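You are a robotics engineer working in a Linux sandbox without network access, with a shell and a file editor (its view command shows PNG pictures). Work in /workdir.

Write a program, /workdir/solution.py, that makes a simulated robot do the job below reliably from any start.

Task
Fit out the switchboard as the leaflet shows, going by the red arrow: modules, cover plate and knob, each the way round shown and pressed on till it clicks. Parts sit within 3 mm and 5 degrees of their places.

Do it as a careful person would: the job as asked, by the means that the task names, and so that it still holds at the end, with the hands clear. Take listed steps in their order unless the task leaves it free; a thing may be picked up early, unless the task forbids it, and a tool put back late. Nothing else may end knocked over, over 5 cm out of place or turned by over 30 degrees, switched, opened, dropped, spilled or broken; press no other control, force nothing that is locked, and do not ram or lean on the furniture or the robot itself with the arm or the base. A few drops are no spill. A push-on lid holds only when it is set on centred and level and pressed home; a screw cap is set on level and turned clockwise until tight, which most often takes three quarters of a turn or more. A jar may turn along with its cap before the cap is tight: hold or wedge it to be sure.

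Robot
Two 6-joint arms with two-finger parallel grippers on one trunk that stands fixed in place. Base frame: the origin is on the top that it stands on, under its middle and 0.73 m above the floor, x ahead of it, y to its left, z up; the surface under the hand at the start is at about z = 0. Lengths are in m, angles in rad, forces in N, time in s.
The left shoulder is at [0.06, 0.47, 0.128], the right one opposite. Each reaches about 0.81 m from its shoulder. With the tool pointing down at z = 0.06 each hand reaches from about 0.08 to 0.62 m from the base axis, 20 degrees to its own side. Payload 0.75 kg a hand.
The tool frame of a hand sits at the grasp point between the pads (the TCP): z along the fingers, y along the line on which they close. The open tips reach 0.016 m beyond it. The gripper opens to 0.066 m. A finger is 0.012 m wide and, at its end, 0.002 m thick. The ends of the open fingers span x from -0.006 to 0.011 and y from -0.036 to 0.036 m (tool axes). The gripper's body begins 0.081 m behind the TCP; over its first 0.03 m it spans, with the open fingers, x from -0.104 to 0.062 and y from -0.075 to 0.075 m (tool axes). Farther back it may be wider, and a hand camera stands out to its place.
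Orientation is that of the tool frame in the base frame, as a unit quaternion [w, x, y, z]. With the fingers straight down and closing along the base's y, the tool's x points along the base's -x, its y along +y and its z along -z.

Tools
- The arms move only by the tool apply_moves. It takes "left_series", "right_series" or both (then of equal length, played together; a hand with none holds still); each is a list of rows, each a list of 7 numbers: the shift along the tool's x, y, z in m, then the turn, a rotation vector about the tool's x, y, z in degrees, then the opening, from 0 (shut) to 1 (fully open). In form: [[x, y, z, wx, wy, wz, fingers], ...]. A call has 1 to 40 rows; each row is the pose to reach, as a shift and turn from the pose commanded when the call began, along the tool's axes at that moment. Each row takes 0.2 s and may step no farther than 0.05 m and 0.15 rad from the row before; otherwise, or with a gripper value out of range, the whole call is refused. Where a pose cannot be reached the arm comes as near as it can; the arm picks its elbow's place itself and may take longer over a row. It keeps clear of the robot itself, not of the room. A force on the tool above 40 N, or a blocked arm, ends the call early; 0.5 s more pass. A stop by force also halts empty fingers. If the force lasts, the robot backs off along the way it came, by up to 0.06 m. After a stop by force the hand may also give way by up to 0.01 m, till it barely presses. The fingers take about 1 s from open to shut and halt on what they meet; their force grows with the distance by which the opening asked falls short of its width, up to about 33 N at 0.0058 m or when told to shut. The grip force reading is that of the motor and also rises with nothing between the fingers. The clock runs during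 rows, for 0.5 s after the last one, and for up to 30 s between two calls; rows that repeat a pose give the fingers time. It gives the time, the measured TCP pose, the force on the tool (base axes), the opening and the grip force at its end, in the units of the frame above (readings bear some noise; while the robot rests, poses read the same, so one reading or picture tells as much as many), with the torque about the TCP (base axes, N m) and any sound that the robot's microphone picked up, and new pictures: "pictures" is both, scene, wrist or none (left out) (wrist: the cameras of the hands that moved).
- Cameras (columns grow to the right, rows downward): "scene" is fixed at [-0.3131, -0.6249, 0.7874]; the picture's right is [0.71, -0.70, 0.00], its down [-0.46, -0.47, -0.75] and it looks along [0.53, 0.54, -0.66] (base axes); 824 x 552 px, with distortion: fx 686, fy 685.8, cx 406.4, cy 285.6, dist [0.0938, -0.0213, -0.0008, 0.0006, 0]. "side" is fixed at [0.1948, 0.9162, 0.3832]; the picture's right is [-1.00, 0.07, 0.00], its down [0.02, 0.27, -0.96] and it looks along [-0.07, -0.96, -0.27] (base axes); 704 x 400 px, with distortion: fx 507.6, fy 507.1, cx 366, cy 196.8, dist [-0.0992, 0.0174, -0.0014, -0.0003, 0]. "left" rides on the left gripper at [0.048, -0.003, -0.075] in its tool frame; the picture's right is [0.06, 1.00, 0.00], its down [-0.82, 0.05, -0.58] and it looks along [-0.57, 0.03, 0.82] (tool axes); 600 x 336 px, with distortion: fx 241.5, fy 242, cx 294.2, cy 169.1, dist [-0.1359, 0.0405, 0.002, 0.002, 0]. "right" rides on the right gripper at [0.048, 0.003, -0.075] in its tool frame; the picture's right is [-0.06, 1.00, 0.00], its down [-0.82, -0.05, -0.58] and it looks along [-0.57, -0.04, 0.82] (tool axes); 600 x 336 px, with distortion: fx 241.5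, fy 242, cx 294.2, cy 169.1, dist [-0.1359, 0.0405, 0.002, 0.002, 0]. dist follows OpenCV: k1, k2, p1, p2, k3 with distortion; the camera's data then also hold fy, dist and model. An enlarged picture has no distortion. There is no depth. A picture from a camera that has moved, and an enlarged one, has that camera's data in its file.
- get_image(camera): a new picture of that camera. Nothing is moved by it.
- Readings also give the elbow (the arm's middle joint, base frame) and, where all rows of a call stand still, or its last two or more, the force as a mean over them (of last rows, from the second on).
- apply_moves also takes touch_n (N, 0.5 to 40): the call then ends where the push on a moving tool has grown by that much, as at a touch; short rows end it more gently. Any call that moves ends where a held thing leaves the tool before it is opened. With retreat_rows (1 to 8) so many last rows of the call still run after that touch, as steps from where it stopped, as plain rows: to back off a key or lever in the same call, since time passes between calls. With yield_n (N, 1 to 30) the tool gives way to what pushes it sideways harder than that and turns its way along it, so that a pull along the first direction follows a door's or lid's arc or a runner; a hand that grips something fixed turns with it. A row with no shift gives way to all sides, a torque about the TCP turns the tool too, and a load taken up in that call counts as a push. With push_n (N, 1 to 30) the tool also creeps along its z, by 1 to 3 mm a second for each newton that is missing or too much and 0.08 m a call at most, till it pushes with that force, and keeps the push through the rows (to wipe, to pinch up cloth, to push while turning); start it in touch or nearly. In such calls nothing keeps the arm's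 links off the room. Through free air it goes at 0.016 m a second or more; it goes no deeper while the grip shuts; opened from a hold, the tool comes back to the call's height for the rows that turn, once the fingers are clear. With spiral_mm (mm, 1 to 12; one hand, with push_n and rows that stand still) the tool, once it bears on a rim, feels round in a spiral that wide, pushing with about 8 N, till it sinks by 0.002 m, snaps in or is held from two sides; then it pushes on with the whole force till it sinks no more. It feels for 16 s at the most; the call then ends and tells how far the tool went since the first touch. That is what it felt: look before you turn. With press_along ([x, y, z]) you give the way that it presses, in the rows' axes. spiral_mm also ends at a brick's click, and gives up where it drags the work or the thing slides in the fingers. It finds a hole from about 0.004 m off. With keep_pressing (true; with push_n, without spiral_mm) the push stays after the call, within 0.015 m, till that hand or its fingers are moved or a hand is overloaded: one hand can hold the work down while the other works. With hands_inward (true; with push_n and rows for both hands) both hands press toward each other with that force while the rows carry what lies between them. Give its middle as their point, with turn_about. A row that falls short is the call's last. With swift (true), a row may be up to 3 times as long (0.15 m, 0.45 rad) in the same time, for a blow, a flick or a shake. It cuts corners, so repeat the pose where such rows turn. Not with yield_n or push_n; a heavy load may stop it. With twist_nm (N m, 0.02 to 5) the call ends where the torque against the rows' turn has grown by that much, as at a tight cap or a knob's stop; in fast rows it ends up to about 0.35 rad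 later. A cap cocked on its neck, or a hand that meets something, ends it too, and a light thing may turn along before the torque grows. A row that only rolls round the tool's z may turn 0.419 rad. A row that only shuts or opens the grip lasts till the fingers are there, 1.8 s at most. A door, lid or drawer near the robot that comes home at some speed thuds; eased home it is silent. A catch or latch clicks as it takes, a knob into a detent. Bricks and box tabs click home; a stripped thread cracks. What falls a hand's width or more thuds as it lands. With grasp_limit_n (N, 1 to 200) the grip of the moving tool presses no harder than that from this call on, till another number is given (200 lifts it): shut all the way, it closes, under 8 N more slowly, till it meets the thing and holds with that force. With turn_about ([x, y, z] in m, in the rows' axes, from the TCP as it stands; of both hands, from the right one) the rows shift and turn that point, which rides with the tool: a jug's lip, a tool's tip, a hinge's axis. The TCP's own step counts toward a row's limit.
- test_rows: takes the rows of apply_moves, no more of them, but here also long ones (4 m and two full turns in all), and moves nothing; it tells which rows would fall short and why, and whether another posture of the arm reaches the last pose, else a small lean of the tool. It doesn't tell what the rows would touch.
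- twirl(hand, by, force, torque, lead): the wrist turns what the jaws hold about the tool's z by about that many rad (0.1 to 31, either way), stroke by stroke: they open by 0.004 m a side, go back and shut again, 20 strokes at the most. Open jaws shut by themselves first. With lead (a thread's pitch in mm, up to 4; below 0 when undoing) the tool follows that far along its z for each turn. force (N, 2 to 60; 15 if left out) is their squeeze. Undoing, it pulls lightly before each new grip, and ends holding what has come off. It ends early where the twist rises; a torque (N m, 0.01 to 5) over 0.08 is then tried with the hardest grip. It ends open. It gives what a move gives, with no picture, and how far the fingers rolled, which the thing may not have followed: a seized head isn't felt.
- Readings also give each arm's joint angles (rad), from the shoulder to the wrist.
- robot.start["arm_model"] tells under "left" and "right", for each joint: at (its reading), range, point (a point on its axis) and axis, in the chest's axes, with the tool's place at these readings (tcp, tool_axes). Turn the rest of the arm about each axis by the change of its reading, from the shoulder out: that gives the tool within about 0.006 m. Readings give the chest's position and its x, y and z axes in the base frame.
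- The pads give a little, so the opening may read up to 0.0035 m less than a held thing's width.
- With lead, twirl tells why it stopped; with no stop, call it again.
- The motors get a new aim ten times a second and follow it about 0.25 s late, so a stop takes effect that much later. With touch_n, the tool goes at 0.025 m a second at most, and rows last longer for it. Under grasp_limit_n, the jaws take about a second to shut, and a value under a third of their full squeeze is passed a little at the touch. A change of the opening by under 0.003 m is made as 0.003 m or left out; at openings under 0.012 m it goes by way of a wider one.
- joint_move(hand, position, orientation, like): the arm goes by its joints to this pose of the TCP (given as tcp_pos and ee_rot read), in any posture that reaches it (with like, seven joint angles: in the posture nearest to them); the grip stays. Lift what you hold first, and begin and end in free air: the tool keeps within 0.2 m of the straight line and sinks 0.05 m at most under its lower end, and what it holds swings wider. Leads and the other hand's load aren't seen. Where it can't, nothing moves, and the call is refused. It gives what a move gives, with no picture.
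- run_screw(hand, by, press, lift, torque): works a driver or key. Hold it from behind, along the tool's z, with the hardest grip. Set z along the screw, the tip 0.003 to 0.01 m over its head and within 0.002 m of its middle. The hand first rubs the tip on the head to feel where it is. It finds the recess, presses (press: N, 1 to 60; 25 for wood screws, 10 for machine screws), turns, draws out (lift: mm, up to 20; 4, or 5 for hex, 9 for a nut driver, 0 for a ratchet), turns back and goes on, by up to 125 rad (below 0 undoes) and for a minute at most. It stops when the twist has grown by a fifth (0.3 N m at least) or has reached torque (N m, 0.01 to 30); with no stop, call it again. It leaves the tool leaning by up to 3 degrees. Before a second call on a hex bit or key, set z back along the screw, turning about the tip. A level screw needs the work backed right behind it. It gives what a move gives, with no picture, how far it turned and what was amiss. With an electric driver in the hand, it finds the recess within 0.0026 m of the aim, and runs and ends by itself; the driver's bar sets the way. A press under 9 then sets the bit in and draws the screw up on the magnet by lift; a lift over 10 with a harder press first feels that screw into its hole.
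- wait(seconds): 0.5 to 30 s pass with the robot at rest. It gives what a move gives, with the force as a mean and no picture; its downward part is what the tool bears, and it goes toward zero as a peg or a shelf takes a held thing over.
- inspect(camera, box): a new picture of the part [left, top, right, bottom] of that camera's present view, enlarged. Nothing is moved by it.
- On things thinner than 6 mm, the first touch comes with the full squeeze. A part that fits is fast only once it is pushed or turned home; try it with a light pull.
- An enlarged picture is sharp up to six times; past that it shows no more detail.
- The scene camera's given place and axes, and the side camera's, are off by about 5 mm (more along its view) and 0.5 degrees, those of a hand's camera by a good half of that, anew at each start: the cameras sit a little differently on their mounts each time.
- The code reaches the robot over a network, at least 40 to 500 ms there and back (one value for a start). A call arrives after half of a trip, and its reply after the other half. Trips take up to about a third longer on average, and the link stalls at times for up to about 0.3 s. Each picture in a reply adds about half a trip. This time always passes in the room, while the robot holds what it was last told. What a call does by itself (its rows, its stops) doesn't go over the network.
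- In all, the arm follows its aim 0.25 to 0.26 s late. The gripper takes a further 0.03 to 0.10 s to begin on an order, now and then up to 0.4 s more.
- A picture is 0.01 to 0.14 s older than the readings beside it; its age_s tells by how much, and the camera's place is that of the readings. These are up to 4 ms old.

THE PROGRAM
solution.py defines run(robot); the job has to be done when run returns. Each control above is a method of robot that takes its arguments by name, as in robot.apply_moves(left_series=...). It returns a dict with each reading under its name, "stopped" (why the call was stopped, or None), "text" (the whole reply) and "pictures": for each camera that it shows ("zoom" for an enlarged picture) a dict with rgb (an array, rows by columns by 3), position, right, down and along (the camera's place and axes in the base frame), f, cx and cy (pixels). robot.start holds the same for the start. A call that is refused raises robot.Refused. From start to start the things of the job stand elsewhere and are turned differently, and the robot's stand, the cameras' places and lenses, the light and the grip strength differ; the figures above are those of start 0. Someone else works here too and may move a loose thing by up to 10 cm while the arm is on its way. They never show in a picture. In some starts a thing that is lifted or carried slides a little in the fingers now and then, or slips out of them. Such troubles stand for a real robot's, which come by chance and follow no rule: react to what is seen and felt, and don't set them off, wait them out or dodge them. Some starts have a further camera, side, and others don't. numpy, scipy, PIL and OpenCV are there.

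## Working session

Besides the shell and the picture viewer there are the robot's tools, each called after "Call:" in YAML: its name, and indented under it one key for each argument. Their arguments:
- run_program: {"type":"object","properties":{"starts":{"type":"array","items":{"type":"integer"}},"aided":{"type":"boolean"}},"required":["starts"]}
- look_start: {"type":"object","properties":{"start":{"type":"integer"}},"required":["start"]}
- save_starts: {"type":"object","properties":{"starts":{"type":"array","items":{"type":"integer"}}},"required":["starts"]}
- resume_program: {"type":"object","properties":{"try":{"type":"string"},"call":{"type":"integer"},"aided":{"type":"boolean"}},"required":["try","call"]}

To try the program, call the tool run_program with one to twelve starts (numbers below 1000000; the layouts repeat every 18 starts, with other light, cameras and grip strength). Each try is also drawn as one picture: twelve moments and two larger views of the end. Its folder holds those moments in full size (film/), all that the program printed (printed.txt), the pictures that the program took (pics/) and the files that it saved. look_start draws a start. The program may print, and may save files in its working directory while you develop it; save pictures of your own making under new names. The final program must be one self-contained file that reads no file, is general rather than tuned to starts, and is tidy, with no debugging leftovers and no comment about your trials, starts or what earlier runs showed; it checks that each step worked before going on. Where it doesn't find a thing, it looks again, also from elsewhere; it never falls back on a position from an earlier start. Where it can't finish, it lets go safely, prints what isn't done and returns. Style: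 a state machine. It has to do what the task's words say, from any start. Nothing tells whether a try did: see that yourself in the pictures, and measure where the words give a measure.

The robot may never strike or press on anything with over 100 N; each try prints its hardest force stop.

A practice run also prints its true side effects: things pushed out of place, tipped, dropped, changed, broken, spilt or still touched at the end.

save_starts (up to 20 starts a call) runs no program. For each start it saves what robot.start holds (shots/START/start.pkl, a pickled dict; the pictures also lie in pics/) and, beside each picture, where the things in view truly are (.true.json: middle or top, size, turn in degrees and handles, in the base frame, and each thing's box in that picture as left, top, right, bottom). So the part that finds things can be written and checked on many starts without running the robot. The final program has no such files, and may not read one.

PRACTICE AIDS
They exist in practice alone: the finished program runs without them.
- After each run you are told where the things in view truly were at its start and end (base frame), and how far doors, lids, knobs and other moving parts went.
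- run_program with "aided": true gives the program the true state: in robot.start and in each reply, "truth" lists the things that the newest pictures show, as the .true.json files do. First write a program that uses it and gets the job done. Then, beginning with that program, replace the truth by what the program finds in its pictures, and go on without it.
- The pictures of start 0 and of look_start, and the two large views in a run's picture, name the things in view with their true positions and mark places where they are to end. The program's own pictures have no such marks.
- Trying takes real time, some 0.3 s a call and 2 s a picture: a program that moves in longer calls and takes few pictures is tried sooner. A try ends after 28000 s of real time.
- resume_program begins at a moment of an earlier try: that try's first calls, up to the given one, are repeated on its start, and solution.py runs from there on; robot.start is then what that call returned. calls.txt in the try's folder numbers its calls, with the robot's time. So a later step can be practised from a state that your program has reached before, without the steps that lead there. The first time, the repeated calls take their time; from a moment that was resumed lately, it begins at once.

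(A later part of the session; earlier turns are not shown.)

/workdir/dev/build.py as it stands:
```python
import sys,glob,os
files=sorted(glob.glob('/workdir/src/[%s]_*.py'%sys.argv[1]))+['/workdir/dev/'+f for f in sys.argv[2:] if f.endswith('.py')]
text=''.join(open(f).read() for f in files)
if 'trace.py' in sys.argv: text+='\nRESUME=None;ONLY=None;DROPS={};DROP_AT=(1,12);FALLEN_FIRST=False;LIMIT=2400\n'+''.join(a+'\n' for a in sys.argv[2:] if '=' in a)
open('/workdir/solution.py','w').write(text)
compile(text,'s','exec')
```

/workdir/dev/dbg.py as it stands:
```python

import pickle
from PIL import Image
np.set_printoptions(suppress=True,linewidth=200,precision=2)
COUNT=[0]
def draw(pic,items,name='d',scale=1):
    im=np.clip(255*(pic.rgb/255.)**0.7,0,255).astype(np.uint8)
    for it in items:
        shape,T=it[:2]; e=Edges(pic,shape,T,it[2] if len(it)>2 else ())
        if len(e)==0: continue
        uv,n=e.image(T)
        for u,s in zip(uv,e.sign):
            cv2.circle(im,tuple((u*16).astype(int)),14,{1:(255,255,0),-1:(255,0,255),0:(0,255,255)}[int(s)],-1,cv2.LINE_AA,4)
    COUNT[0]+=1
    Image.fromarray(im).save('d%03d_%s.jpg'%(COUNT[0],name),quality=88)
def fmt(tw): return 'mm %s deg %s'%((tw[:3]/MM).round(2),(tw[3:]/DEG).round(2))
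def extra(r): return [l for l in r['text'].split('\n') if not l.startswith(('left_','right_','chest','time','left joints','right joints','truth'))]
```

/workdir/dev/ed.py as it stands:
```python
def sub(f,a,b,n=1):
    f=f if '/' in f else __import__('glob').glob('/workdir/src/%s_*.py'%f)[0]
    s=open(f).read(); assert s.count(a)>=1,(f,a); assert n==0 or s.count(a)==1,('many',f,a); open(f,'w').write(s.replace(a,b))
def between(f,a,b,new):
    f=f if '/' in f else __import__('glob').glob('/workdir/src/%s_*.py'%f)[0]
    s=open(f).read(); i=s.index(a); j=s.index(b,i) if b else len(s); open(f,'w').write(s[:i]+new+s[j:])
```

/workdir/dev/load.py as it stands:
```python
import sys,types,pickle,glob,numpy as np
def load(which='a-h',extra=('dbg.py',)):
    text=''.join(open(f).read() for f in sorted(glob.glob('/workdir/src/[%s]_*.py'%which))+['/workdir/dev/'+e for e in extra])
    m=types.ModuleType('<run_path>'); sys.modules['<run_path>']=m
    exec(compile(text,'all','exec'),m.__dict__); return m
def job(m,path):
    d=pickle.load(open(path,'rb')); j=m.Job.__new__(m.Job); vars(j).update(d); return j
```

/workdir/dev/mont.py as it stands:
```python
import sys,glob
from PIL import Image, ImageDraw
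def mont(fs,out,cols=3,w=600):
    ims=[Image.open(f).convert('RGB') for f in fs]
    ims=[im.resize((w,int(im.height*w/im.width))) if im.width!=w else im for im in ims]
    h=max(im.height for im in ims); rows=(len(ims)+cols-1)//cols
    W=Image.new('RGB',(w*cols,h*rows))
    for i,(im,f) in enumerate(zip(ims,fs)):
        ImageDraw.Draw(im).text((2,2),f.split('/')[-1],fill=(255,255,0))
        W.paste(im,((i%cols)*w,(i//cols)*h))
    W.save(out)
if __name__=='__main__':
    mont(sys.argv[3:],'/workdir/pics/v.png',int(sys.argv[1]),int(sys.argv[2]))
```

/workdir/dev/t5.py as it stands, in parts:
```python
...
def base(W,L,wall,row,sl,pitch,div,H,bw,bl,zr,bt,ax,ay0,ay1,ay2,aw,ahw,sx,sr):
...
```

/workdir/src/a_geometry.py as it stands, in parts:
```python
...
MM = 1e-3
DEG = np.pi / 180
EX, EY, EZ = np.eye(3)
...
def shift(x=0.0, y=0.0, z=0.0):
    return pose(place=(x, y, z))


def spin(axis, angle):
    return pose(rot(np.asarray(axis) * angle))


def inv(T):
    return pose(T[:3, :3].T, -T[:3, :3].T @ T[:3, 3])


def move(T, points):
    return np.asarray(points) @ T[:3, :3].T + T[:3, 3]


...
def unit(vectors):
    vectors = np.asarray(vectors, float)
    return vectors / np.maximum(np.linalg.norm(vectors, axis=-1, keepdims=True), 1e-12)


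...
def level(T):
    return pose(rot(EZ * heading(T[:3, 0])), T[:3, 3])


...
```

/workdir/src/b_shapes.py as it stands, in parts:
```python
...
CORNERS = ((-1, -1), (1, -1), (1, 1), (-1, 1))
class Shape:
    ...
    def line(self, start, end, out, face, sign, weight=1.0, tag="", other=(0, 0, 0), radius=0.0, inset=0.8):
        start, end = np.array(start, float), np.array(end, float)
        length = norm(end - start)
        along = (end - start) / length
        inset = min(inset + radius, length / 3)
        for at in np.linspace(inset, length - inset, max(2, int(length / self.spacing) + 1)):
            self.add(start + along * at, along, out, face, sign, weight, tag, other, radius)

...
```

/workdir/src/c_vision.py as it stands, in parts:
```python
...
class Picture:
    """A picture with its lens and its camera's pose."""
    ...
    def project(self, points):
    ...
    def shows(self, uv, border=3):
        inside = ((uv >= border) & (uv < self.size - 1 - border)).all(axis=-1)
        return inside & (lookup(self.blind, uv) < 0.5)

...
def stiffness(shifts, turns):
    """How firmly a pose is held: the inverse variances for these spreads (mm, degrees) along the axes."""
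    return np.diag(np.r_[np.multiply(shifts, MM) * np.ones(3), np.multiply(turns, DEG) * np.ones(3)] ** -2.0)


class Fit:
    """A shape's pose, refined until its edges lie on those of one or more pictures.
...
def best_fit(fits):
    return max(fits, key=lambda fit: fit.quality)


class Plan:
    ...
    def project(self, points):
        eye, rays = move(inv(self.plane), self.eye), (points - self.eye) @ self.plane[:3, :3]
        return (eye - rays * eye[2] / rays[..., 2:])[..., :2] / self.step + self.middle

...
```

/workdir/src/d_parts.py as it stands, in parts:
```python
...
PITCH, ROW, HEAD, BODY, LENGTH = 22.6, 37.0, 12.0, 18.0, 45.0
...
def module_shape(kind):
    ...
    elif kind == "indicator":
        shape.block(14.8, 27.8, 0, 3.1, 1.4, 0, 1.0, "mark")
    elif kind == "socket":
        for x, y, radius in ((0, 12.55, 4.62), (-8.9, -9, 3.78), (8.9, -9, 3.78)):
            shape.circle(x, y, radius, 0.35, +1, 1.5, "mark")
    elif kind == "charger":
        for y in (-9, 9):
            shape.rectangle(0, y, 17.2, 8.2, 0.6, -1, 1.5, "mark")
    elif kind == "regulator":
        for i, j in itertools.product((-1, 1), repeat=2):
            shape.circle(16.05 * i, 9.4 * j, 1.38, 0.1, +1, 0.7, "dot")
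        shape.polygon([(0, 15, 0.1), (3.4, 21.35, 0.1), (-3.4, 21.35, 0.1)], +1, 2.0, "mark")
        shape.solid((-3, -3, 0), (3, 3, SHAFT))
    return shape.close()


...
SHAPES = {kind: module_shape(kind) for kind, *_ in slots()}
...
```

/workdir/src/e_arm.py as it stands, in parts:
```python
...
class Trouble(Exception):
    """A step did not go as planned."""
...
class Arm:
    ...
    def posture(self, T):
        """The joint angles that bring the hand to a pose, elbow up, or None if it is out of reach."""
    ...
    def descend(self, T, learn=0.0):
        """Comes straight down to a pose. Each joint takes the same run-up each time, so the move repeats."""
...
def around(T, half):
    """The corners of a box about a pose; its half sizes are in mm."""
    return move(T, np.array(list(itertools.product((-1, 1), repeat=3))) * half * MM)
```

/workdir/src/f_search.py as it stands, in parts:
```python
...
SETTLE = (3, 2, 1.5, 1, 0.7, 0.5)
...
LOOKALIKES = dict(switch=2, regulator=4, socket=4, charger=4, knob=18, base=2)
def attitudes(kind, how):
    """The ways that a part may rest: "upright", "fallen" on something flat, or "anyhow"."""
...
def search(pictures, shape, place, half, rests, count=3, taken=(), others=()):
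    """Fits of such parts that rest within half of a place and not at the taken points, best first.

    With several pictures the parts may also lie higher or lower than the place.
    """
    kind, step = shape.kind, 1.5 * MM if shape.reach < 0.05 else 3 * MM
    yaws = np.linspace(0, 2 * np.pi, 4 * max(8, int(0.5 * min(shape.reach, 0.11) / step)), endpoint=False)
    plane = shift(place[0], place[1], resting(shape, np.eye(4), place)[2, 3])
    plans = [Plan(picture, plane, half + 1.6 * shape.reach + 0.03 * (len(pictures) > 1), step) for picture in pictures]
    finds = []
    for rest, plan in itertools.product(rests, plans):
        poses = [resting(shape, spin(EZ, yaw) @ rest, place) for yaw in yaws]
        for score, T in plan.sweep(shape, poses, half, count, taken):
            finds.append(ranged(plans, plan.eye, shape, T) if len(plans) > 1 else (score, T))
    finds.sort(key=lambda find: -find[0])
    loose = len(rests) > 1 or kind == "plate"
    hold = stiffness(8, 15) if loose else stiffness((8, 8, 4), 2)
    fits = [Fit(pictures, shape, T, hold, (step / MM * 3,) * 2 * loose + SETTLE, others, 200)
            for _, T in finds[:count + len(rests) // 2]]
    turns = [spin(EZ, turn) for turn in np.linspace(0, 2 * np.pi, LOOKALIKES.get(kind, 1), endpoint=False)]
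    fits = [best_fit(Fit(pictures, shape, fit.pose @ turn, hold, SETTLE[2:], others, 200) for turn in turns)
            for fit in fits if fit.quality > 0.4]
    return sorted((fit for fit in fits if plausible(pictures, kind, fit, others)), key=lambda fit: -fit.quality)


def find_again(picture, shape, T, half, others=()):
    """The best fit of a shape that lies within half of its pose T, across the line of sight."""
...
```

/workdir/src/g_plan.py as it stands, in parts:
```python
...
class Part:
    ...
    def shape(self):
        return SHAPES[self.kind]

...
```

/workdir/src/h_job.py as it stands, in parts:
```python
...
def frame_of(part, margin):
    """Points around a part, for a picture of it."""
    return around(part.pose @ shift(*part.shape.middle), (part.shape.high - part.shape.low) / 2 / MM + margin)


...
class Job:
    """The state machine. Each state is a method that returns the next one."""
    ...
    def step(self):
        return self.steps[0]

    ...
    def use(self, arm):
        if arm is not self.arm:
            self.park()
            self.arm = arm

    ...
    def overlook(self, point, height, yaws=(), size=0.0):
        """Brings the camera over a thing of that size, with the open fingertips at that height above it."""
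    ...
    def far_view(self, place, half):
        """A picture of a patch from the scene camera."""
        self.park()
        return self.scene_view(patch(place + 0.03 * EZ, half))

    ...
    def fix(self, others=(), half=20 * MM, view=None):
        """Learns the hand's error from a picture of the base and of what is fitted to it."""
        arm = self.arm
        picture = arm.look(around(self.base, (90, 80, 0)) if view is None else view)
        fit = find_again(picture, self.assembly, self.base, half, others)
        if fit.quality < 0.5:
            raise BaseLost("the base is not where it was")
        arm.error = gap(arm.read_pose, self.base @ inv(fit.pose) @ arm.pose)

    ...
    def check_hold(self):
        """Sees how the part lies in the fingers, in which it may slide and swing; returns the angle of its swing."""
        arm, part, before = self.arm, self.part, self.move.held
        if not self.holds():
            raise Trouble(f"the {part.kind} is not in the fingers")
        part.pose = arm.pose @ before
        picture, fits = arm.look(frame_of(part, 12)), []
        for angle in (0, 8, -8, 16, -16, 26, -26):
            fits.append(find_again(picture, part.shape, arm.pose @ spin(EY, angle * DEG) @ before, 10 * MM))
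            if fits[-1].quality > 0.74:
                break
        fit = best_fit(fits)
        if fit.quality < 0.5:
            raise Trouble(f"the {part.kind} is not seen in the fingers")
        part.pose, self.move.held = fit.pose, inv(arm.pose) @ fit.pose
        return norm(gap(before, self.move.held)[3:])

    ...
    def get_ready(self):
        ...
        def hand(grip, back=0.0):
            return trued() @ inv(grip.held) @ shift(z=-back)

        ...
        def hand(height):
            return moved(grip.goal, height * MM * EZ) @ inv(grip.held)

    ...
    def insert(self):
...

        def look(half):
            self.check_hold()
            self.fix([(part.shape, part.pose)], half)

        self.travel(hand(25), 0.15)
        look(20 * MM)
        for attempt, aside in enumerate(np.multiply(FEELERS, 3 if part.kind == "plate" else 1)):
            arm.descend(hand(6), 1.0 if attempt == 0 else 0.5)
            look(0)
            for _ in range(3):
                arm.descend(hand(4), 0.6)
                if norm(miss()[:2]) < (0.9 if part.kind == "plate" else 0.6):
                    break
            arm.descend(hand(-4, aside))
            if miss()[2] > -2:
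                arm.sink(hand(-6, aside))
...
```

View /workdir/pics/v.png

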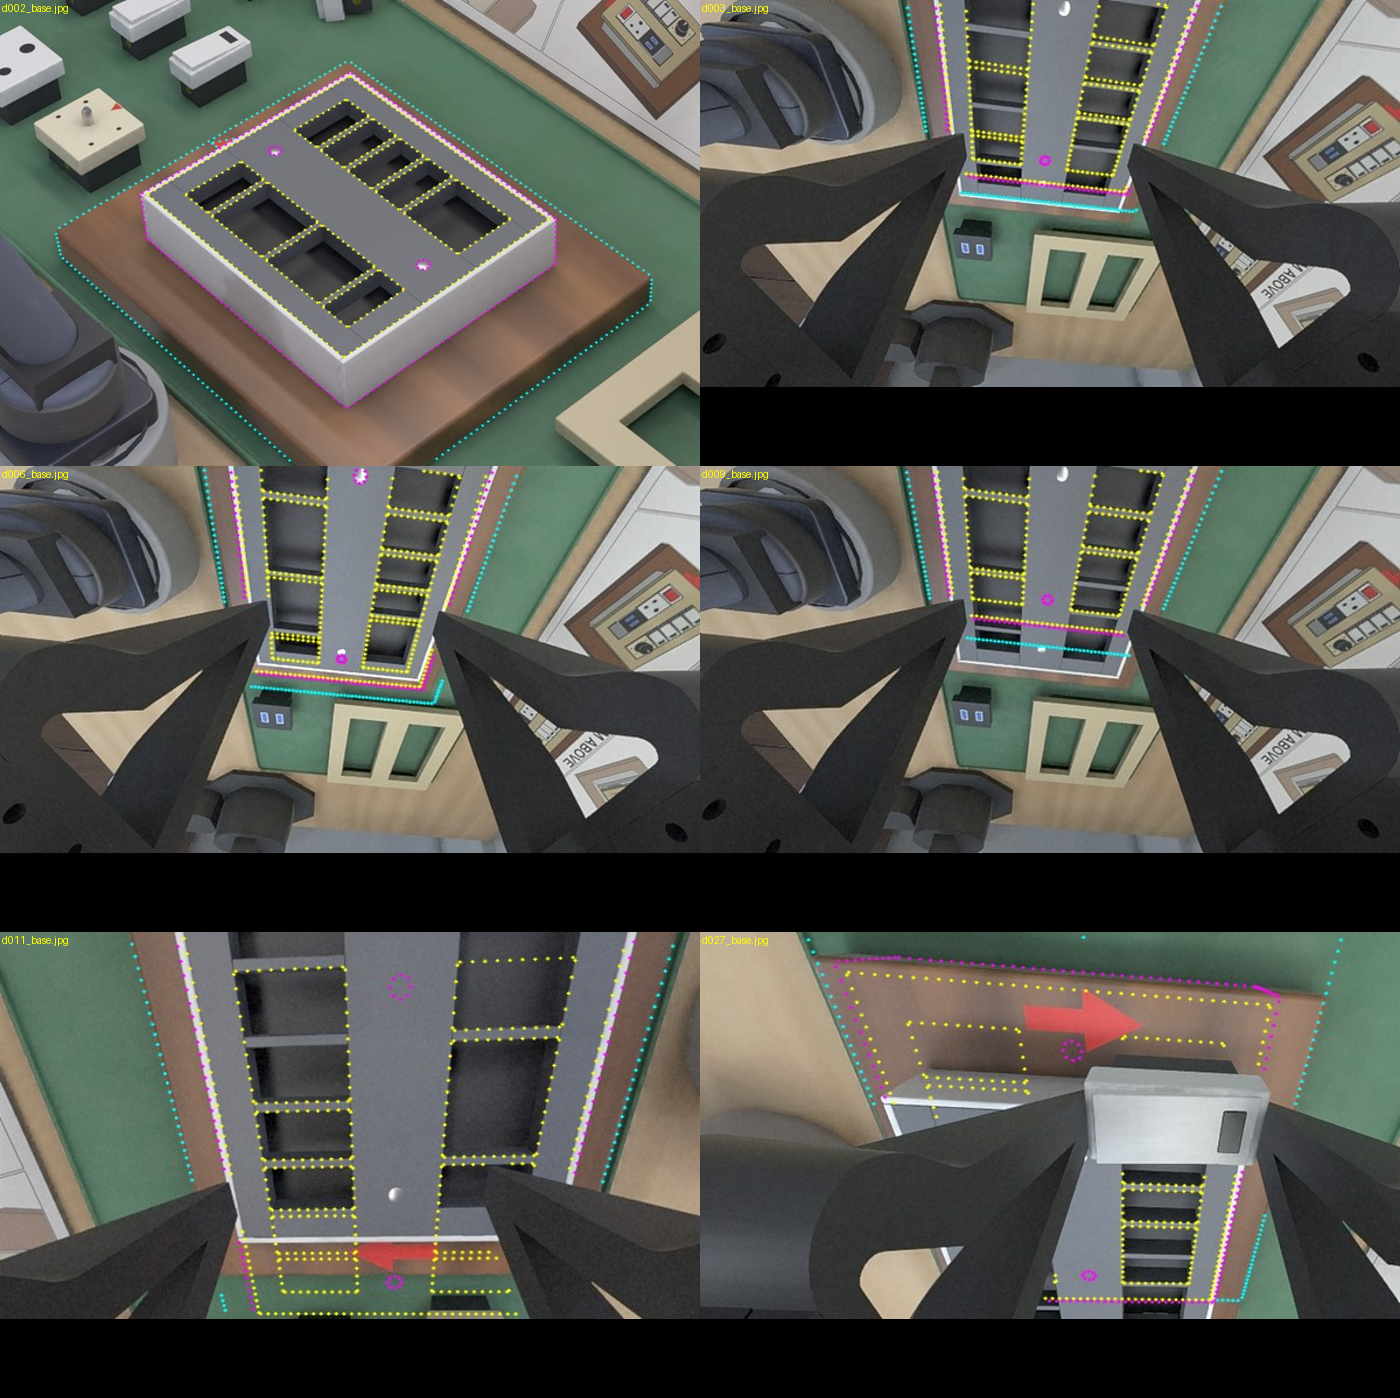

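```bash
cd /workdir; for s in 5 2 12 0 16; do echo start $s; grep -m5 -E 'see [0-9]+ base' runs/024_start$s/trace.txt | cut -c1-90; grep -E 'see [0-9]+ base' runs/024_start$s/trace.txt | awk '{print substr($4,2)}' | sort -n | awk '{a[NR]=$1} END{print "n",NR,"min",a[1],a[2],a[3],a[5],"p10",a[int(NR/10)],"med",a[int(NR/2)]}'; done; cat src/b_shapes.py | head -60; head -14 runs/024_start9/calls.txt | cut -c1-120
```

```text
start 5
   see 2 base q0.88 v0.98 [-0.6 0.3 0.5] [-0.3 0.2 -0.0]
   see 3 base q0.90 v0.60 [-8.4 2.9 1.2] [-0.4 -1.6 -0.4]
   see 4 base q0.92 v0.58 [0.1 0.1 0.3] [-0.1 -0.0 0.1]
   see 5 base q0.95 v0.64 [1.0 -7.7 -1.0] [-1.7 4.2 -3.6]
   see 18 base q0.86 v0.52 [0.3 0.2 0.3] [0.2 -0.1 -0.4]
n 52 min 0.70 0.71 0.72 0.72 p10 0.72 med 0.79
start 2
   see 2 base q0.90 v0.98 [0.0 -0.2 -0.1] [-0.1 0.0 0.0]
   see 3 base q0.87 v0.60 [3.4 4.2 1.9] [1.9 0.3 3.2]
   see 4 base q0.90 v0.56 [0.2 -0.1 0.6] [-0.1 0.1 0.1]
   see 5 base q0.90 v0.67 [1.3 -7.1 -0.6] [-1.0 -1.3 0.1]
   see 21 base q0.81 v0.55 [-2.3 -0.7 1.8] [-0.2 0.4 -0.1]
n 51 min 0.71 0.72 0.72 0.74 p10 0.74 med 0.80
start 12
   see 2 base q0.92 v0.99 [-0.2 0.1 -0.0] [0.4 0.0 -0.1]
   see 3 base q0.95 v0.60 [8.3 1.8 8.2] [1.5 -1.8 -1.8]
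   see 4 base q0.96 v0.59 [0.1 0.0 0.2] [-0.2 0.1 0.0]
   see 5 base q0.96 v0.64 [-0.1 6.6 -3.3] [0.5 -4.2 2.1]
   see 20 base q0.96 v0.51 [-0.7 0.2 0.5] [0.1 0.1 -0.2]
n 53 min 0.75 0.76 0.77 0.78 p10 0.78 med 0.85
start 0
   see 2 base q0.89 v0.97 [-0.6 -0.8 0.7] [0.4 0.3 0.0]
   see 3 base q0.96 v0.66 [-0.7 -7.8 -2.0] [0.5 -0.2 -2.8]
   see 4 base q0.95 v0.66 [0.1 -0.0 0.1] [-0.2 0.0 0.0]
   see 5 base q0.93 v0.63 [-2.2 -0.1 -0.9] [-0.0 1.1 -2.4]
   see 22 base q0.95 v0.53 [-0.3 -0.5 0.1] [-0.0 0.1 0.0]
n 58 min 0.73 0.73 0.74 0.75 p10 0.75 med 0.84
start 16
   see 2 base q0.87 v0.98 [1.6 -1.5 -2.7] [0.7 0.4 0.0]
   see 3 base q0.89 v0.61 [9.6 -4.3 7.0] [1.7 1.0 2.3]
   see 4 base q0.93 v0.57 [0.1 -0.0 0.5] [-0.1 0.1 0.0]
   see 5 base q0.90 v0.63 [-9.3 3.6 0.8] [1.8 0.6 -1.6]
   see 20 base q0.89 v0.51 [-0.9 -0.7 1.0] [-0.1 -0.0 0.1]
n 53 min 0.72 0.73 0.73 0.74 p10 0.74 med 0.81


# ------------------------------------------------------------------ shapes

CORNERS = ((-1, -1), (1, -1), (1, 1), (-1, 1))


class Shape:
    """What a thing looks like: points on its edges, and boxes that hide what is behind them.

    Sizes are given in mm. The axes are those of the leaflet: x to the right, y along the arrow, z up.
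    An edge's sign says whether the picture gets darker (-1) or lighter (+1) outward; 0 is any change.
    slides are the shifts along x after which it can look much the same.
    """

    def __init__(self, kind, spacing):
        self.kind, self.spacing = kind, spacing
        self.boxes = []
        self.rows = []
        self.tags = []
        self.slides = (0,)

    def add(self, point, along, out, face, sign, weight, tag, other=(0, 0, 0), radius=0.0):
        self.rows.append([*np.multiply(point, MM), *along, *out, *face, *other, radius * MM, sign, weight])
        self.tags.append(tag)

    def line(self, start, end, out, face, sign, weight=1.0, tag="", other=(0, 0, 0), radius=0.0, inset=0.8):
        start, end = np.array(start, float), np.array(end, float)
        length = norm(end - start)
        along = (end - start) / length
        inset = min(inset + radius, length / 3)
        for at in np.linspace(inset, length - inset, max(2, int(length / self.spacing) + 1)):
            self.add(start + along * at, along, out, face, sign, weight, tag, other, radius)

    def polygon(self, corners, sign, weight=1.0, tag=""):
        """A flat mark that faces up; its corners run anticlockwise."""
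        corners = np.array(corners, float)
        face = unit(np.cross(corners[1] - corners[0], corners[2] - corners[1]))
        for start, end in zip(corners, np.roll(corners, -1, 0)):
            self.line(start, end, unit(np.cross(end - start, face)), face, sign, weight, tag)

    def rectangle(self, x, y, width, length, z, sign, weight=1.0, tag=""):
        self.polygon([(x + i * width / 2, y + j * length / 2, z) for i, j in CORNERS], sign, weight, tag)

    def circle(self, x, y, radius, z, sign, weight=1.0, tag=""):
        count = max(8, int(2 * np.pi * radius / self.spacing))
        for angle in np.arange(count) * 2 * np.pi / count:
            out = np.array([np.cos(angle), np.sin(angle), 0])
            self.add(np.array([x, y, z]) + radius * out, np.cross(EZ, out), out, EZ, sign, weight, tag)

    def solid(self, low, high):
        self.boxes.append(np.array([low, high], float) * MM)

    def block(self, width, length, bottom, top, radius, sign, weight=1.0, tag="", skip_top=False):
        """A box with rounded edges, each of which counts where it is part of the outline."""
        low, high = np.array([-width / 2, -length / 2, bottom]), np.array([width / 2, length / 2, top])
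        self.solid(low + 0.3 * radius, high - 0.3 * radius)
        axes = np.eye(3)
        for axis in range(3):
            a, b = [k for k in range(3) if k != axis]
1 1.8 s apply_moves
2 3.1 s apply_moves
3 3.6 s inspect
4 5.1 s apply_moves
5 6.4 s apply_moves
6 6.9 s inspect
7 8.4 s apply_moves
8 8.9 s inspect
9 10.8 s apply_moves
10 11.2 s inspect
11 12.8 s apply_moves
12 13.3 s test_rows
13 19.6 s apply_moves
14 20.9 s apply_moves
```

```bash
cd /workdir; awk '/^approach blank/{p=1} p' runs/024_start0/trace.txt | head -48 | cut -c1-150; cd dev; cat > t22.py <<'EOF'
from load import *
m=load(); globals().update({k:v for k,v in vars(m).items() if not k.startswith('__')})
import glob
for p in sorted(glob.glob('/workdir/runs/024_start0/job*.pkl')):
    j=job(m,p)
    if j.steps and j.step.kind=='blank' and j.state in('insert','recover'):
        a=j.arm; H=j.move.goal@inv(j.move.held); print(p[-8:],j.state,a.side,a.joints.round(2),a.posture(H),a.error.round(3))
print(a.limits, a.pivots)
EOF
python3 t22.py
```

```text
approach blank call 691 t 670
   plan left 0.6s seat w45/58 z[0.0 -0.0 -1.0] x[0.0 1.0 0.0]
   search 119 blank [232.0 307.0 2.0] p1 n1 0s 
   search 120 blank [232.0 307.0 2.0] p1 n1 0s 0.80 [228.4 303.9 30.7] y-90 t1
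approach blank call 702 t 681
   plan left 0.4s seat w45/58 z[0.01 -0.0 -1.0] x[0.0 1.0 0.0]
   search 121 blank [229.0 304.0 0.0] p1 n1 0s 0.56 [228.7 299.9 31.9] y-90 t2
grasp blank call 706 t 684
   plan left 0.5s seat w45/58 z[0.0 0.0 -1.0] x[0.0 1.0 0.0]
   settle [0.4 0.6 -0.2] [1.0 -2.0 1.0]
   see 122 blank q0.69 v1.00 [0.7 4.3 1.6] [-6.6 -0.8 0.3]
   settle [0.5 -0.5 -0.4] [4.0 -5.0 -1.0]
   see 123 blank q0.83 v1.00 [-0.3 -0.4 0.0] [4.6 0.8 -0.4]
   settle [0.5 -0.6 0.3] [-4.0 4.0 -1.0]
   grip 0.0 43.8
   see 124 blank q0.90 v0.82 [0.0 0.6 -0.9] [-0.1 -0.1 -0.2]
insert blank call 716 t 692
   see 125 blank q0.92 v0.82 [-0.1 0.0 0.2] [0.3 -0.1 0.1]
   see 126 base q0.84 v0.31 [-0.1 0.2 -0.2] [-0.2 0.1 0.1]
   descend 1.0 [-1.8 -0.1 -0.7] [0.2 0.7 -0.1] F[1.0 -5.0 3.0]
   see 127 blank q0.71 v0.82 [-0.5 0.7 -0.6] [-6.1 -2.0 0.6]
   see 128 blank q0.71 v0.76 [-1.3 2.5 13.1] [-10.3 -0.9 0.4]
   see 129 blank q0.73 v0.82 [-0.1 0.7 0.5] [-4.4 -0.0 0.0]
   see 130 blank q0.51 v0.81 [-2.2 1.9 3.1] [4.1 0.3 -0.0]
   see 131 blank q0.73 v0.82 [0.2 -0.6 0.9] [3.4 0.5 -0.3]
   see 132 blank q0.54 v0.79 [2.2 4.0 5.5] [-1.9 0.0 0.1]
   see 133 blank q0.72 v0.72 [-2.1 -0.2 3.1] [0.0 -0.1 0.0]
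   see 134 base q0.73 v0.26 [0.1 -0.3 0.0] [-0.3 -0.2 -0.0]
TROUBLE a pose is out of reach ['insert:1657', 'descend:783', 'lead:778', 'reach:723']
   truth [147.0 -49.0 75.0] y-90 t0
recover blank call 728 t 708
set_down blank call 730 t 710
   see 135 blank q0.80 v0.81 [-0.2 0.8 1.5] [0.4 0.0 0.1]
   settle [1.5 -0.7 0.6] [1.0 -1.0 3.0]
   grip 59.0 58.8
approach blank call 740 t 722
   plan left 0.4s seat w45/58 z[-0.0 -0.01 -1.0] x[-1.0 0.0 -0.0]
   search 136 blank [362.0 440.0 2.0] p1 n1 1s 0.84 [357.5 439.2 27.1] y0 t1
grasp blank call 744 t 726
   plan left 0.7s seat w45/58 z[0.0 0.0 -1.0] x[-1.0 0.0 0.0]
   settle [0.8 0.2 1.4] [-0.0 -1.0 2.0]
   see 137 blank q0.84 v1.00 [0.1 -0.5 1.1] [0.7 0.4 0.2]
   settle [-0.4 -1.4 1.4] [0.0 0.0 2.0]
   see 138 blank q0.86 v1.00 [0.2 -0.1 0.5] [-0.4 -0.3 -0.2]
   settle [-0.2 -0.4 0.5] [0.0 0.0 2.0]
   grip 0.0 43.8
   see 139 blank q0.98 v0.81 [0.7 0.2 -0.7] [0.1 0.4 0.1]
insert blank call 755 t 733
0716.pkl insert left [ 0.79 -0.2   2.39 -0.01  0.96 -0.82] [ 1.41  0.69  1.02 -0.    1.44 -0.21] [-0.    0.   -0.   -0.01  0.    0.05]
0728.pkl recover left [ 1.41  0.68  0.99 -0.    1.49 -0.21] [ 1.43  0.94  0.59 -0.05  1.83 -0.2 ] [-0.   -0.   -0.    0.01  0.    0.05]
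0755.pkl insert left [0.1  0.   2.19 0.01 0.96 0.04] [ 1.41  0.67  1.06 -0.    1.4  -0.22] [-0.   -0.   -0.    0.01  0.    0.05]
0767.pkl recover left [ 1.4   0.66  0.99  0.01  1.48 -0.22] [ 1.42  1.02  0.42 -0.04  1.97 -0.22] [ 0.   -0.   -0.    0.    0.    0.05]
0797.pkl insert left [ 0.1  -0.01  2.19  0.    0.96  0.05] [ 1.41  0.68  1.04  0.    1.42 -0.21] [ 0.   -0.   -0.    0.    0.    0.05]
[[-3.05  3.05]
 [-1.82  1.22]
 [ 0.03  3.11]
 [-3.05  3.05]
 [-1.83  2.2 ]
 [-3.05  3.05]] [[0.06 0.47 0.08]
 [0.06 0.47 0.13]
 [0.08 0.47 0.43]
 [0.28 0.44 0.45]
 [0.38 0.42 0.46]
 [0.38 0.42 0.35]]
```

```bash
cd /workdir/runs/024_start0; python3 ../../dev/mont.py 3 500 d119* d121* d122* d124* d127* d131*
```

```text
(no output)
```

View /workdir/pics/v.png

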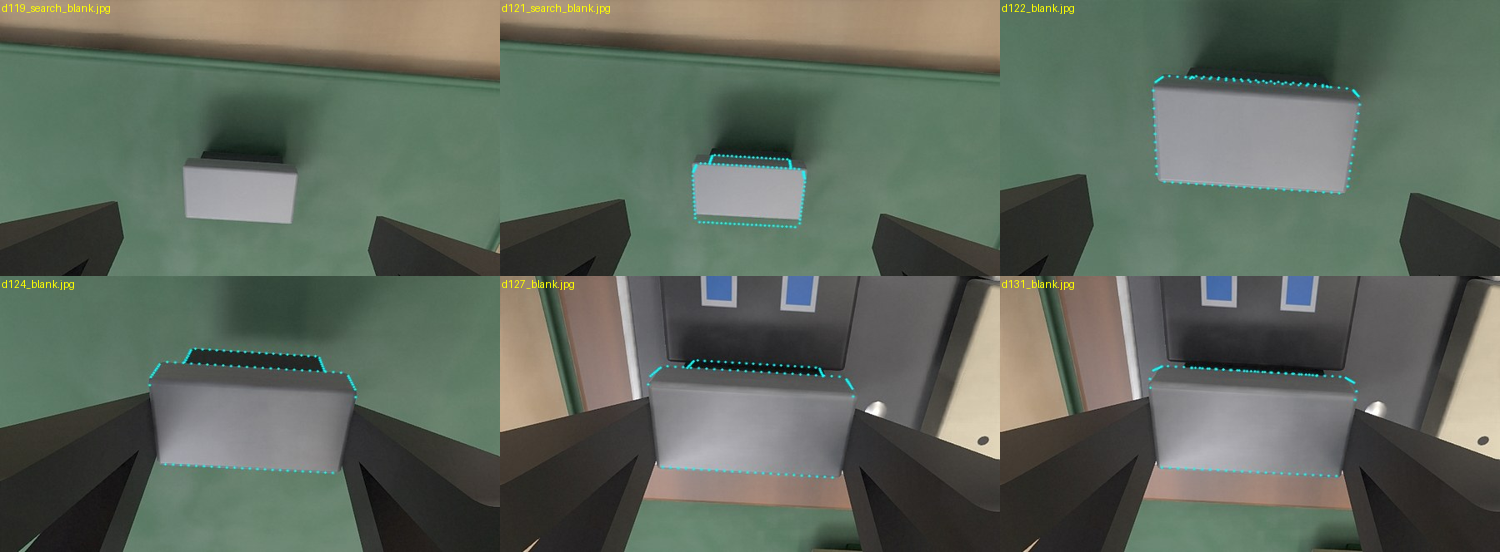

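```bash
cd /workdir; sed -n 60,110p src/b_shapes.py; cat runs/024_start0/pics/706_zoom.json 2>/dev/null | head -c 600; ls runs/024_start0/pics | grep zoom.png | tail -70 | tr '\n' ' '
```

```text
            a, b = [k for k in range(3) if k != axis]
            for i, j in itertools.product((-1, 1), repeat=2):
                if skip_top and b == 2 and j == 1:
                    continue
                start = low.copy()
                start[a], start[b] = (high if i > 0 else low)[a], (high if j > 0 else low)[b]
                end = start.copy()
                end[axis] = high[axis]
                self.line(start, end, i * axes[a], j * axes[b], sign, weight, tag, i * axes[a], radius)

    def join(self, other, place, edges):
        """Takes in another shape, with its origin at a place (in m), with or without its edges."""
        if edges:
            self.rows += [[*(row[:3] + place), *row[3:]] for row in other.rows]
            self.tags = list(self.tags) + list(other.tags)
        self.boxes += [box + place for box in other.boxes]
        return self.close()

    def close(self):
        table = np.array(self.rows)
        self.point, self.along, self.out, self.face, self.other = (table[:, k:k + 3] for k in range(0, 15, 3))
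        self.radius, self.sign, self.weight = table[:, 15:].T
        self.tags = np.array(self.tags)
        self.low, self.high = self.point.min(axis=0), self.point.max(axis=0)
        self.middle, self.reach = (self.low + self.high) / 2, norm(self.high - self.low) / 2
        return self

    def outline(self, eye):
        """Which edge points face an eye (given in the shape's frame), where they lie and which way is out."""
        ray = unit(eye - self.point)
        front, side = dots(self.face, ray), dots(self.other, ray)
        cornered = self.other.any(axis=1)
        seen = np.where(cornered, front * side < 0, front > 0.15)
        across = unit(np.cross(self.along, ray))
        across *= np.sign(dots(across, np.where(cornered[:, None], self.face + self.other, self.out)))[:, None]
        point = self.point + self.radius[:, None] * (across - self.face - self.other)
        return seen, point, across


def hidden(eye, points, boxes, margin=0.0):
    """Which points have one of the boxes between them and the eye."""
    blocked = np.zeros(len(points), bool)
    ray = points - eye
    ray = np.where(np.abs(ray) < 1e-9, 1e-9, ray)
    reach = 1 - (0.7 * MM + 2 * margin) / np.linalg.norm(ray, axis=1)
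    for low, high in boxes:
        a, b = (low - margin - eye) / ray, (high + margin - eye) / ray
        enter, leave = np.minimum(a, b).max(axis=1), np.maximum(a, b).min(axis=1)
        blocked |= (enter < leave) & (enter < reach) & (leave > 0)
    return blocked
647_zoom.png 666_zoom.png 667_zoom.png 682_zoom.png 683_zoom.png 690_zoom.png 694_zoom.png 696_zoom.png 703_zoom.png 707_zoom.png 708_zoom.png 713_zoom.png 714_zoom.png 729_zoom.png 730_zoom.png 745_zoom.png 746_zoom.png 753_zoom.png 757_zoom.png 761_zoom.png 765_zoom.png 767_zoom.png 771_zoom.png 776_zoom.png 777_zoom.png 782_zoom.png 783_zoom.png 790_zoom.png 800_zoom.png 804_zoom.png 806_zoom.png 811_zoom.png 815_zoom.png 816_zoom.png 821_zoom.png 822_zoom.png 830_zoom.png 842_zoom.png 846_zoom.png 848_zoom.png 854_zoom.png 858_zoom.png 859_zoom.png 865_zoom.png 866_zoom.png 881_zoom.png 882_zoom.png 896_zoom.png 897_zoom.png 906_zoom.png 912_zoom.png 914_zoom.png 918_zoom.png 922_zoom.png 923_zoom.png 928_zoom.png 929_zoom.png 938_zoom.png 945_zoom.png 946_zoom.png 950_zoom.png 968_zoom.png 969_zoom.png 974_zoom.png 978_zoom.png 982_zoom.png 986_zoom.png 990_zoom.png 994_zoom.png 998_zoom.png 
```

```bash
cd /workdir/dev; cat > e1.py <<'EOF'
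from ed import *
sub('d','''    elif kind == "regulator":
        for i, j in itertools.product((-1, 1), repeat=2):''','''    elif kind == "blank":
        top = [np.array([i * (width / 2 - 0.6), j * (LENGTH / 2 - 0.3), -0.3]) for i, j in CORNERS]
        for start, end in zip(top, np.roll(top, -1, 0)):
            shape.line(start, end, EZ, unit(np.cross(end - start, EZ)), 0, 0.6, "crease")
    elif kind == "regulator":
        for i, j in itertools.product((-1, 1), repeat=2):''')
EOF
cat > t23.py <<'EOF'
from load import *
import json,re,os
from PIL import Image
m=load(); globals().update({k:v for k,v in vars(m).items() if not k.startswith('__')})
def pic(p):
    d=json.load(open(p[:-3]+'json')); d['rgb']=np.array(Image.open(p).convert('RGB')); return Picture(d)
for run in sorted(glob.glob('/workdir/runs/02[34]_start*')+glob.glob('/workdir/runs/01[5-9]_start*')):
    out=[]
    for p in sorted(glob.glob(run+'/pics/*_zoom.png')):
        d=json.load(open(p[:-3]+'json')); e=np.array(d['position'])
        if np.hypot(e[0]-0.229,e[1]-0.36)<0.04 and 0.13<e[2]<0.22:
            P=pic(p); place=np.array([0.229,0.305,0.004])
            if not P.shows(P.project(place+0.02*EZ)): continue
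            f=search([P],SHAPES['blank'],place,0.03,attitudes('blank','upright'),4)
            out.append('%.2f'%f[0].quality if f else '--')
    if out: print(run[-11:],*out)
EOF
python3 t23.py; python3 e1.py; echo; python3 t23.py
```

```text
Traceback (most recent call last):
  File "/workdir/dev/t23.py", line 13, in <module>
    if not P.shows(P.project(place+0.02*EZ)): continue
           ~~~~~~~^^^^^^^^^^^^^^^^^^^^^^^^^^
  File "all", line 268, in shows
  File "all", line 229, in lookup
TypeError: reshape() takes exactly 1 argument (0 given)
Traceback (most recent call last):
  File "/workdir/dev/t23.py", line 13, in <module>
    if not P.shows(P.project(place+0.02*EZ)): continue
           ~~~~~~~^^^^^^^^^^^^^^^^^^^^^^^^^^
  File "all", line 268, in shows
  File "all", line 229, in lookup
TypeError: reshape() takes exactly 1 argument (0 given)
```

```bash
cd /workdir/dev; sed -i 's/P.shows(P.project(place+0.02\*EZ))/P.shows(P.project([place+0.02*EZ]))[0]/' t23.py; python3 t23.py; echo OLD; sed -i 's/elif kind == "blank":/elif kind == "blankX":/' ../src/d_parts.py; python3 t23.py;  sed -i 's/elif kind == "blankX":/elif kind == "blank":/' ../src/d_parts.py
```

```text
/015_start3 0.84 0.84 0.78 --
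016_start14 0.83 0.60 -- --
/016_start6 0.84 0.83 0.79 --
/016_start7 0.62 0.69 0.57 --
/018_start0 0.86
/024_start0 0.86 0.86 0.61 0.83 --
024_start12 0.69 0.69 0.84 --
024_start16 0.81 0.61 0.79 --
/024_start2 0.82 0.56 0.72 --
/024_start5 0.81 -- 0.77
OLD
/015_start3 0.83 0.60 0.79 --
016_start14 0.81 0.72 0.55 --
/016_start6 0.81 0.63 0.78 --
/016_start7 0.71 0.70 0.71 --
/018_start0 0.85
/024_start0 0.86 0.85 0.70 0.84 --
024_start12 0.74 0.69 0.62 --
024_start16 0.68 0.74 0.80 --
/024_start2 0.80 0.64 0.72 --
/024_start5 0.79 0.61 0.56
```

```bash
cd /workdir/dev; cat > e1.py <<'EOF'
from ed import *
sub('d','''    elif kind == "blank":
''','''    elif kind == "blank":
        shape.slides = (0, 2.5, -2.5, 5, -5)
''')
sub('f','''    turns = [spin(EZ, turn) for turn in np.linspace(0, 2 * np.pi, LOOKALIKES.get(kind, 1), endpoint=False)]
    fits = [best_fit(Fit(pictures, shape, fit.pose @ turn, hold, SETTLE[2:], others, 200) for turn in turns)
''','''    alike = [spin(EZ, turn) @ shift(slide * MM) for slide in shape.slides
             for turn in np.linspace(0, 2 * np.pi, LOOKALIKES.get(kind, 1), endpoint=False)]
    fits = [best_fit(Fit(pictures, shape, fit.pose @ change, hold, SETTLE[2:], others, 200) for change in alike)
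''')
EOF
python3 e1.py; mkdir -p /tmp/w; cd /tmp/w; rm -f *; sed -i "s/            out.append(/            draw(P,[(SHAPES['blank'],g.pose) for g in f[:1]],run[-9:]) if not out else 0\n            out.append(/" /workdir/dev/t23.py; PYTHONPATH=/workdir/dev python3 /workdir/dev/t23.py; python3 /workdir/dev/mont.py 4 400 d*.jpg
```

```text
Traceback (most recent call last):
  File "/workdir/dev/t23.py", line 4, in <module>
    m=load(); globals().update({k:v for k,v in vars(m).items() if not k.startswith('__')})
  File "/workdir/dev/load.py", line 5, in load
    exec(compile(text,'all','exec'),m.__dict__); return m
    ~~~~^^^^^^^^^^^^^^^^^^^^^^^^^^^^^^^^^^^^^^^
  File "all", line 9, in <module>
ModuleNotFoundError: No module named 'cv2'
Traceback (most recent call last):
  File "/workdir/dev/mont.py", line 13, in <module>
    mont(sys.argv[3:],'/workdir/pics/v.png',int(sys.argv[1]),int(sys.argv[2]))
    ~~~~^^^^^^^^^^^^^^^^^^^^^^^^^^^^^^^^^^^^^^^^^^^^^^^^^^^^^^^^^^^^^^^^^^^^^^
  File "/workdir/dev/mont.py", line 4, in mont
    ims=[Image.open(f).convert('RGB') for f in fs]
         ~~~~~~~~~~^^^
FileNotFoundError: [Errno 2] No such file or directory: 'd*.jpg'
```

View /workdir/pics/v.png

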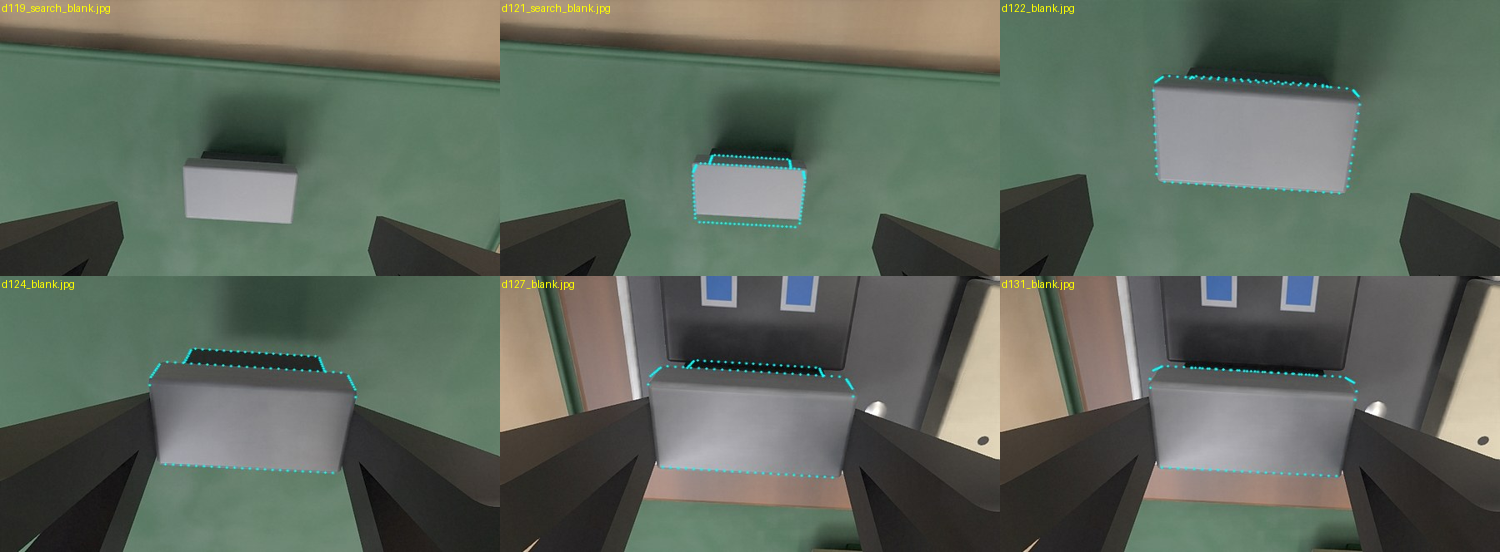

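```bash
cd /tmp/w; python3 /workdir/dev/t23.py; python3 /workdir/dev/mont.py 4 400 d*.jpg
```

```text
/015_start3 0.84 0.84 0.78 --
016_start14 0.83 0.60 -- --
/016_start6 0.84 0.83 0.79 --
/016_start7 0.62 0.69 0.57 --
/018_start0 0.86
/024_start0 0.86 0.86 0.61 0.83 --
024_start12 0.69 0.69 0.84 --
024_start16 0.81 0.61 0.79 --
/024_start2 0.82 0.56 0.72 --
/024_start5 0.81 -- 0.77
```

View /workdir/pics/v.png

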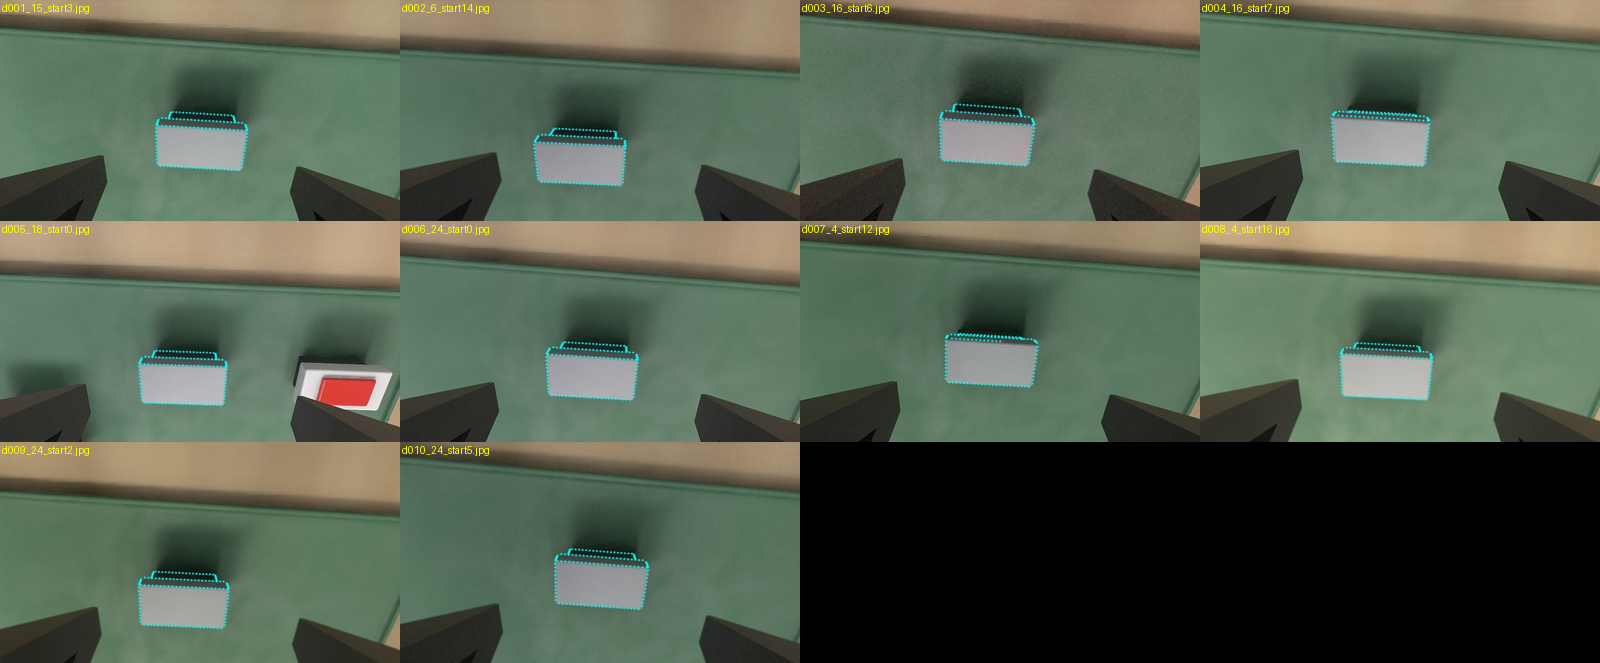

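```bash
cd /workdir/dev; cat > e1.py <<'EOF'
from ed import *
sub('d','''        shape.slides = (0, 2.5, -2.5, 5, -5)
''','')
sub('f','''    alike = [spin(EZ, turn) @ shift(slide * MM) for slide in shape.slides
             for turn in np.linspace(0, 2 * np.pi, LOOKALIKES.get(kind, 1), endpoint=False)]
    fits = [best_fit(Fit(pictures, shape, fit.pose @ change, hold, SETTLE[2:], others, 200) for change in alike)
''','''    turns = [spin(EZ, turn) for turn in np.linspace(0, 2 * np.pi, LOOKALIKES.get(kind, 1), endpoint=False)]
    fits = [best_fit(Fit(pictures, shape, fit.pose @ turn, hold, SETTLE[2:], others, 200) for turn in turns)
''')
between('h','''        picture, fits = arm.look(frame_of(part, 12)), []''','''        if fit.quality < 0.5:
            raise Trouble(f"the {part.kind} is not seen in''','''        picture, others = arm.look(frame_of(part, 12)), [(self.assembly, self.base)]
        fit = Fit([picture], part.shape, part.pose, stiffness(1, 0.3), SETTLE[-2:], others)
        for angle in (0, 8, -8, 16, -16, 26, -26):
            swung = find_again(picture, part.shape, arm.pose @ spin(EY, angle * DEG) @ before, 10 * MM, others)
            if swung.quality > fit.quality + 0.02:
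                fit = swung
            if fit.quality > 0.74:
                break
''')
sub('h','arm.descend(hand(6), 1.0 if attempt == 0 else 0.5)','arm.descend(hand(6 if attempt else 9), 0.5 if attempt else 1.0)')
EOF
python3 e1.py
cat > exp_first.py <<'EOF'
import time
def run(robot):
    import sys,types
    m=types.ModuleType(Job.__module__); m.__dict__.update(globals()); sys.modules[Job.__module__]=m
    j=Job(robot); j.get_ready()
    place=np.array([0.29,0.12,0.004]); p=j.far_view(place,0.23)
    j.base=level(search([p],j.assembly,place,0.125,attitudes('base','upright'))[0].pose)
    out=[]
    for arm in j.arms:
        j.use(arm)
        for h,size in ((0.15,0.11),):
            ok=j.overlook(j.base[:3,3],h,(),size)
            pic=arm.look(around(j.base,(150,140,0))); pic.smooth=None; pic.blind=pic.blind.astype(np.uint8)
            out.append((pic,j.base,arm.pose,arm.side,ok))
    pickle.dump(out,open('first.pkl','wb'))
EOF
cd ..; python3 dev/build.py a-h dbg.py exp_first.py
```

```text
(no output)
```

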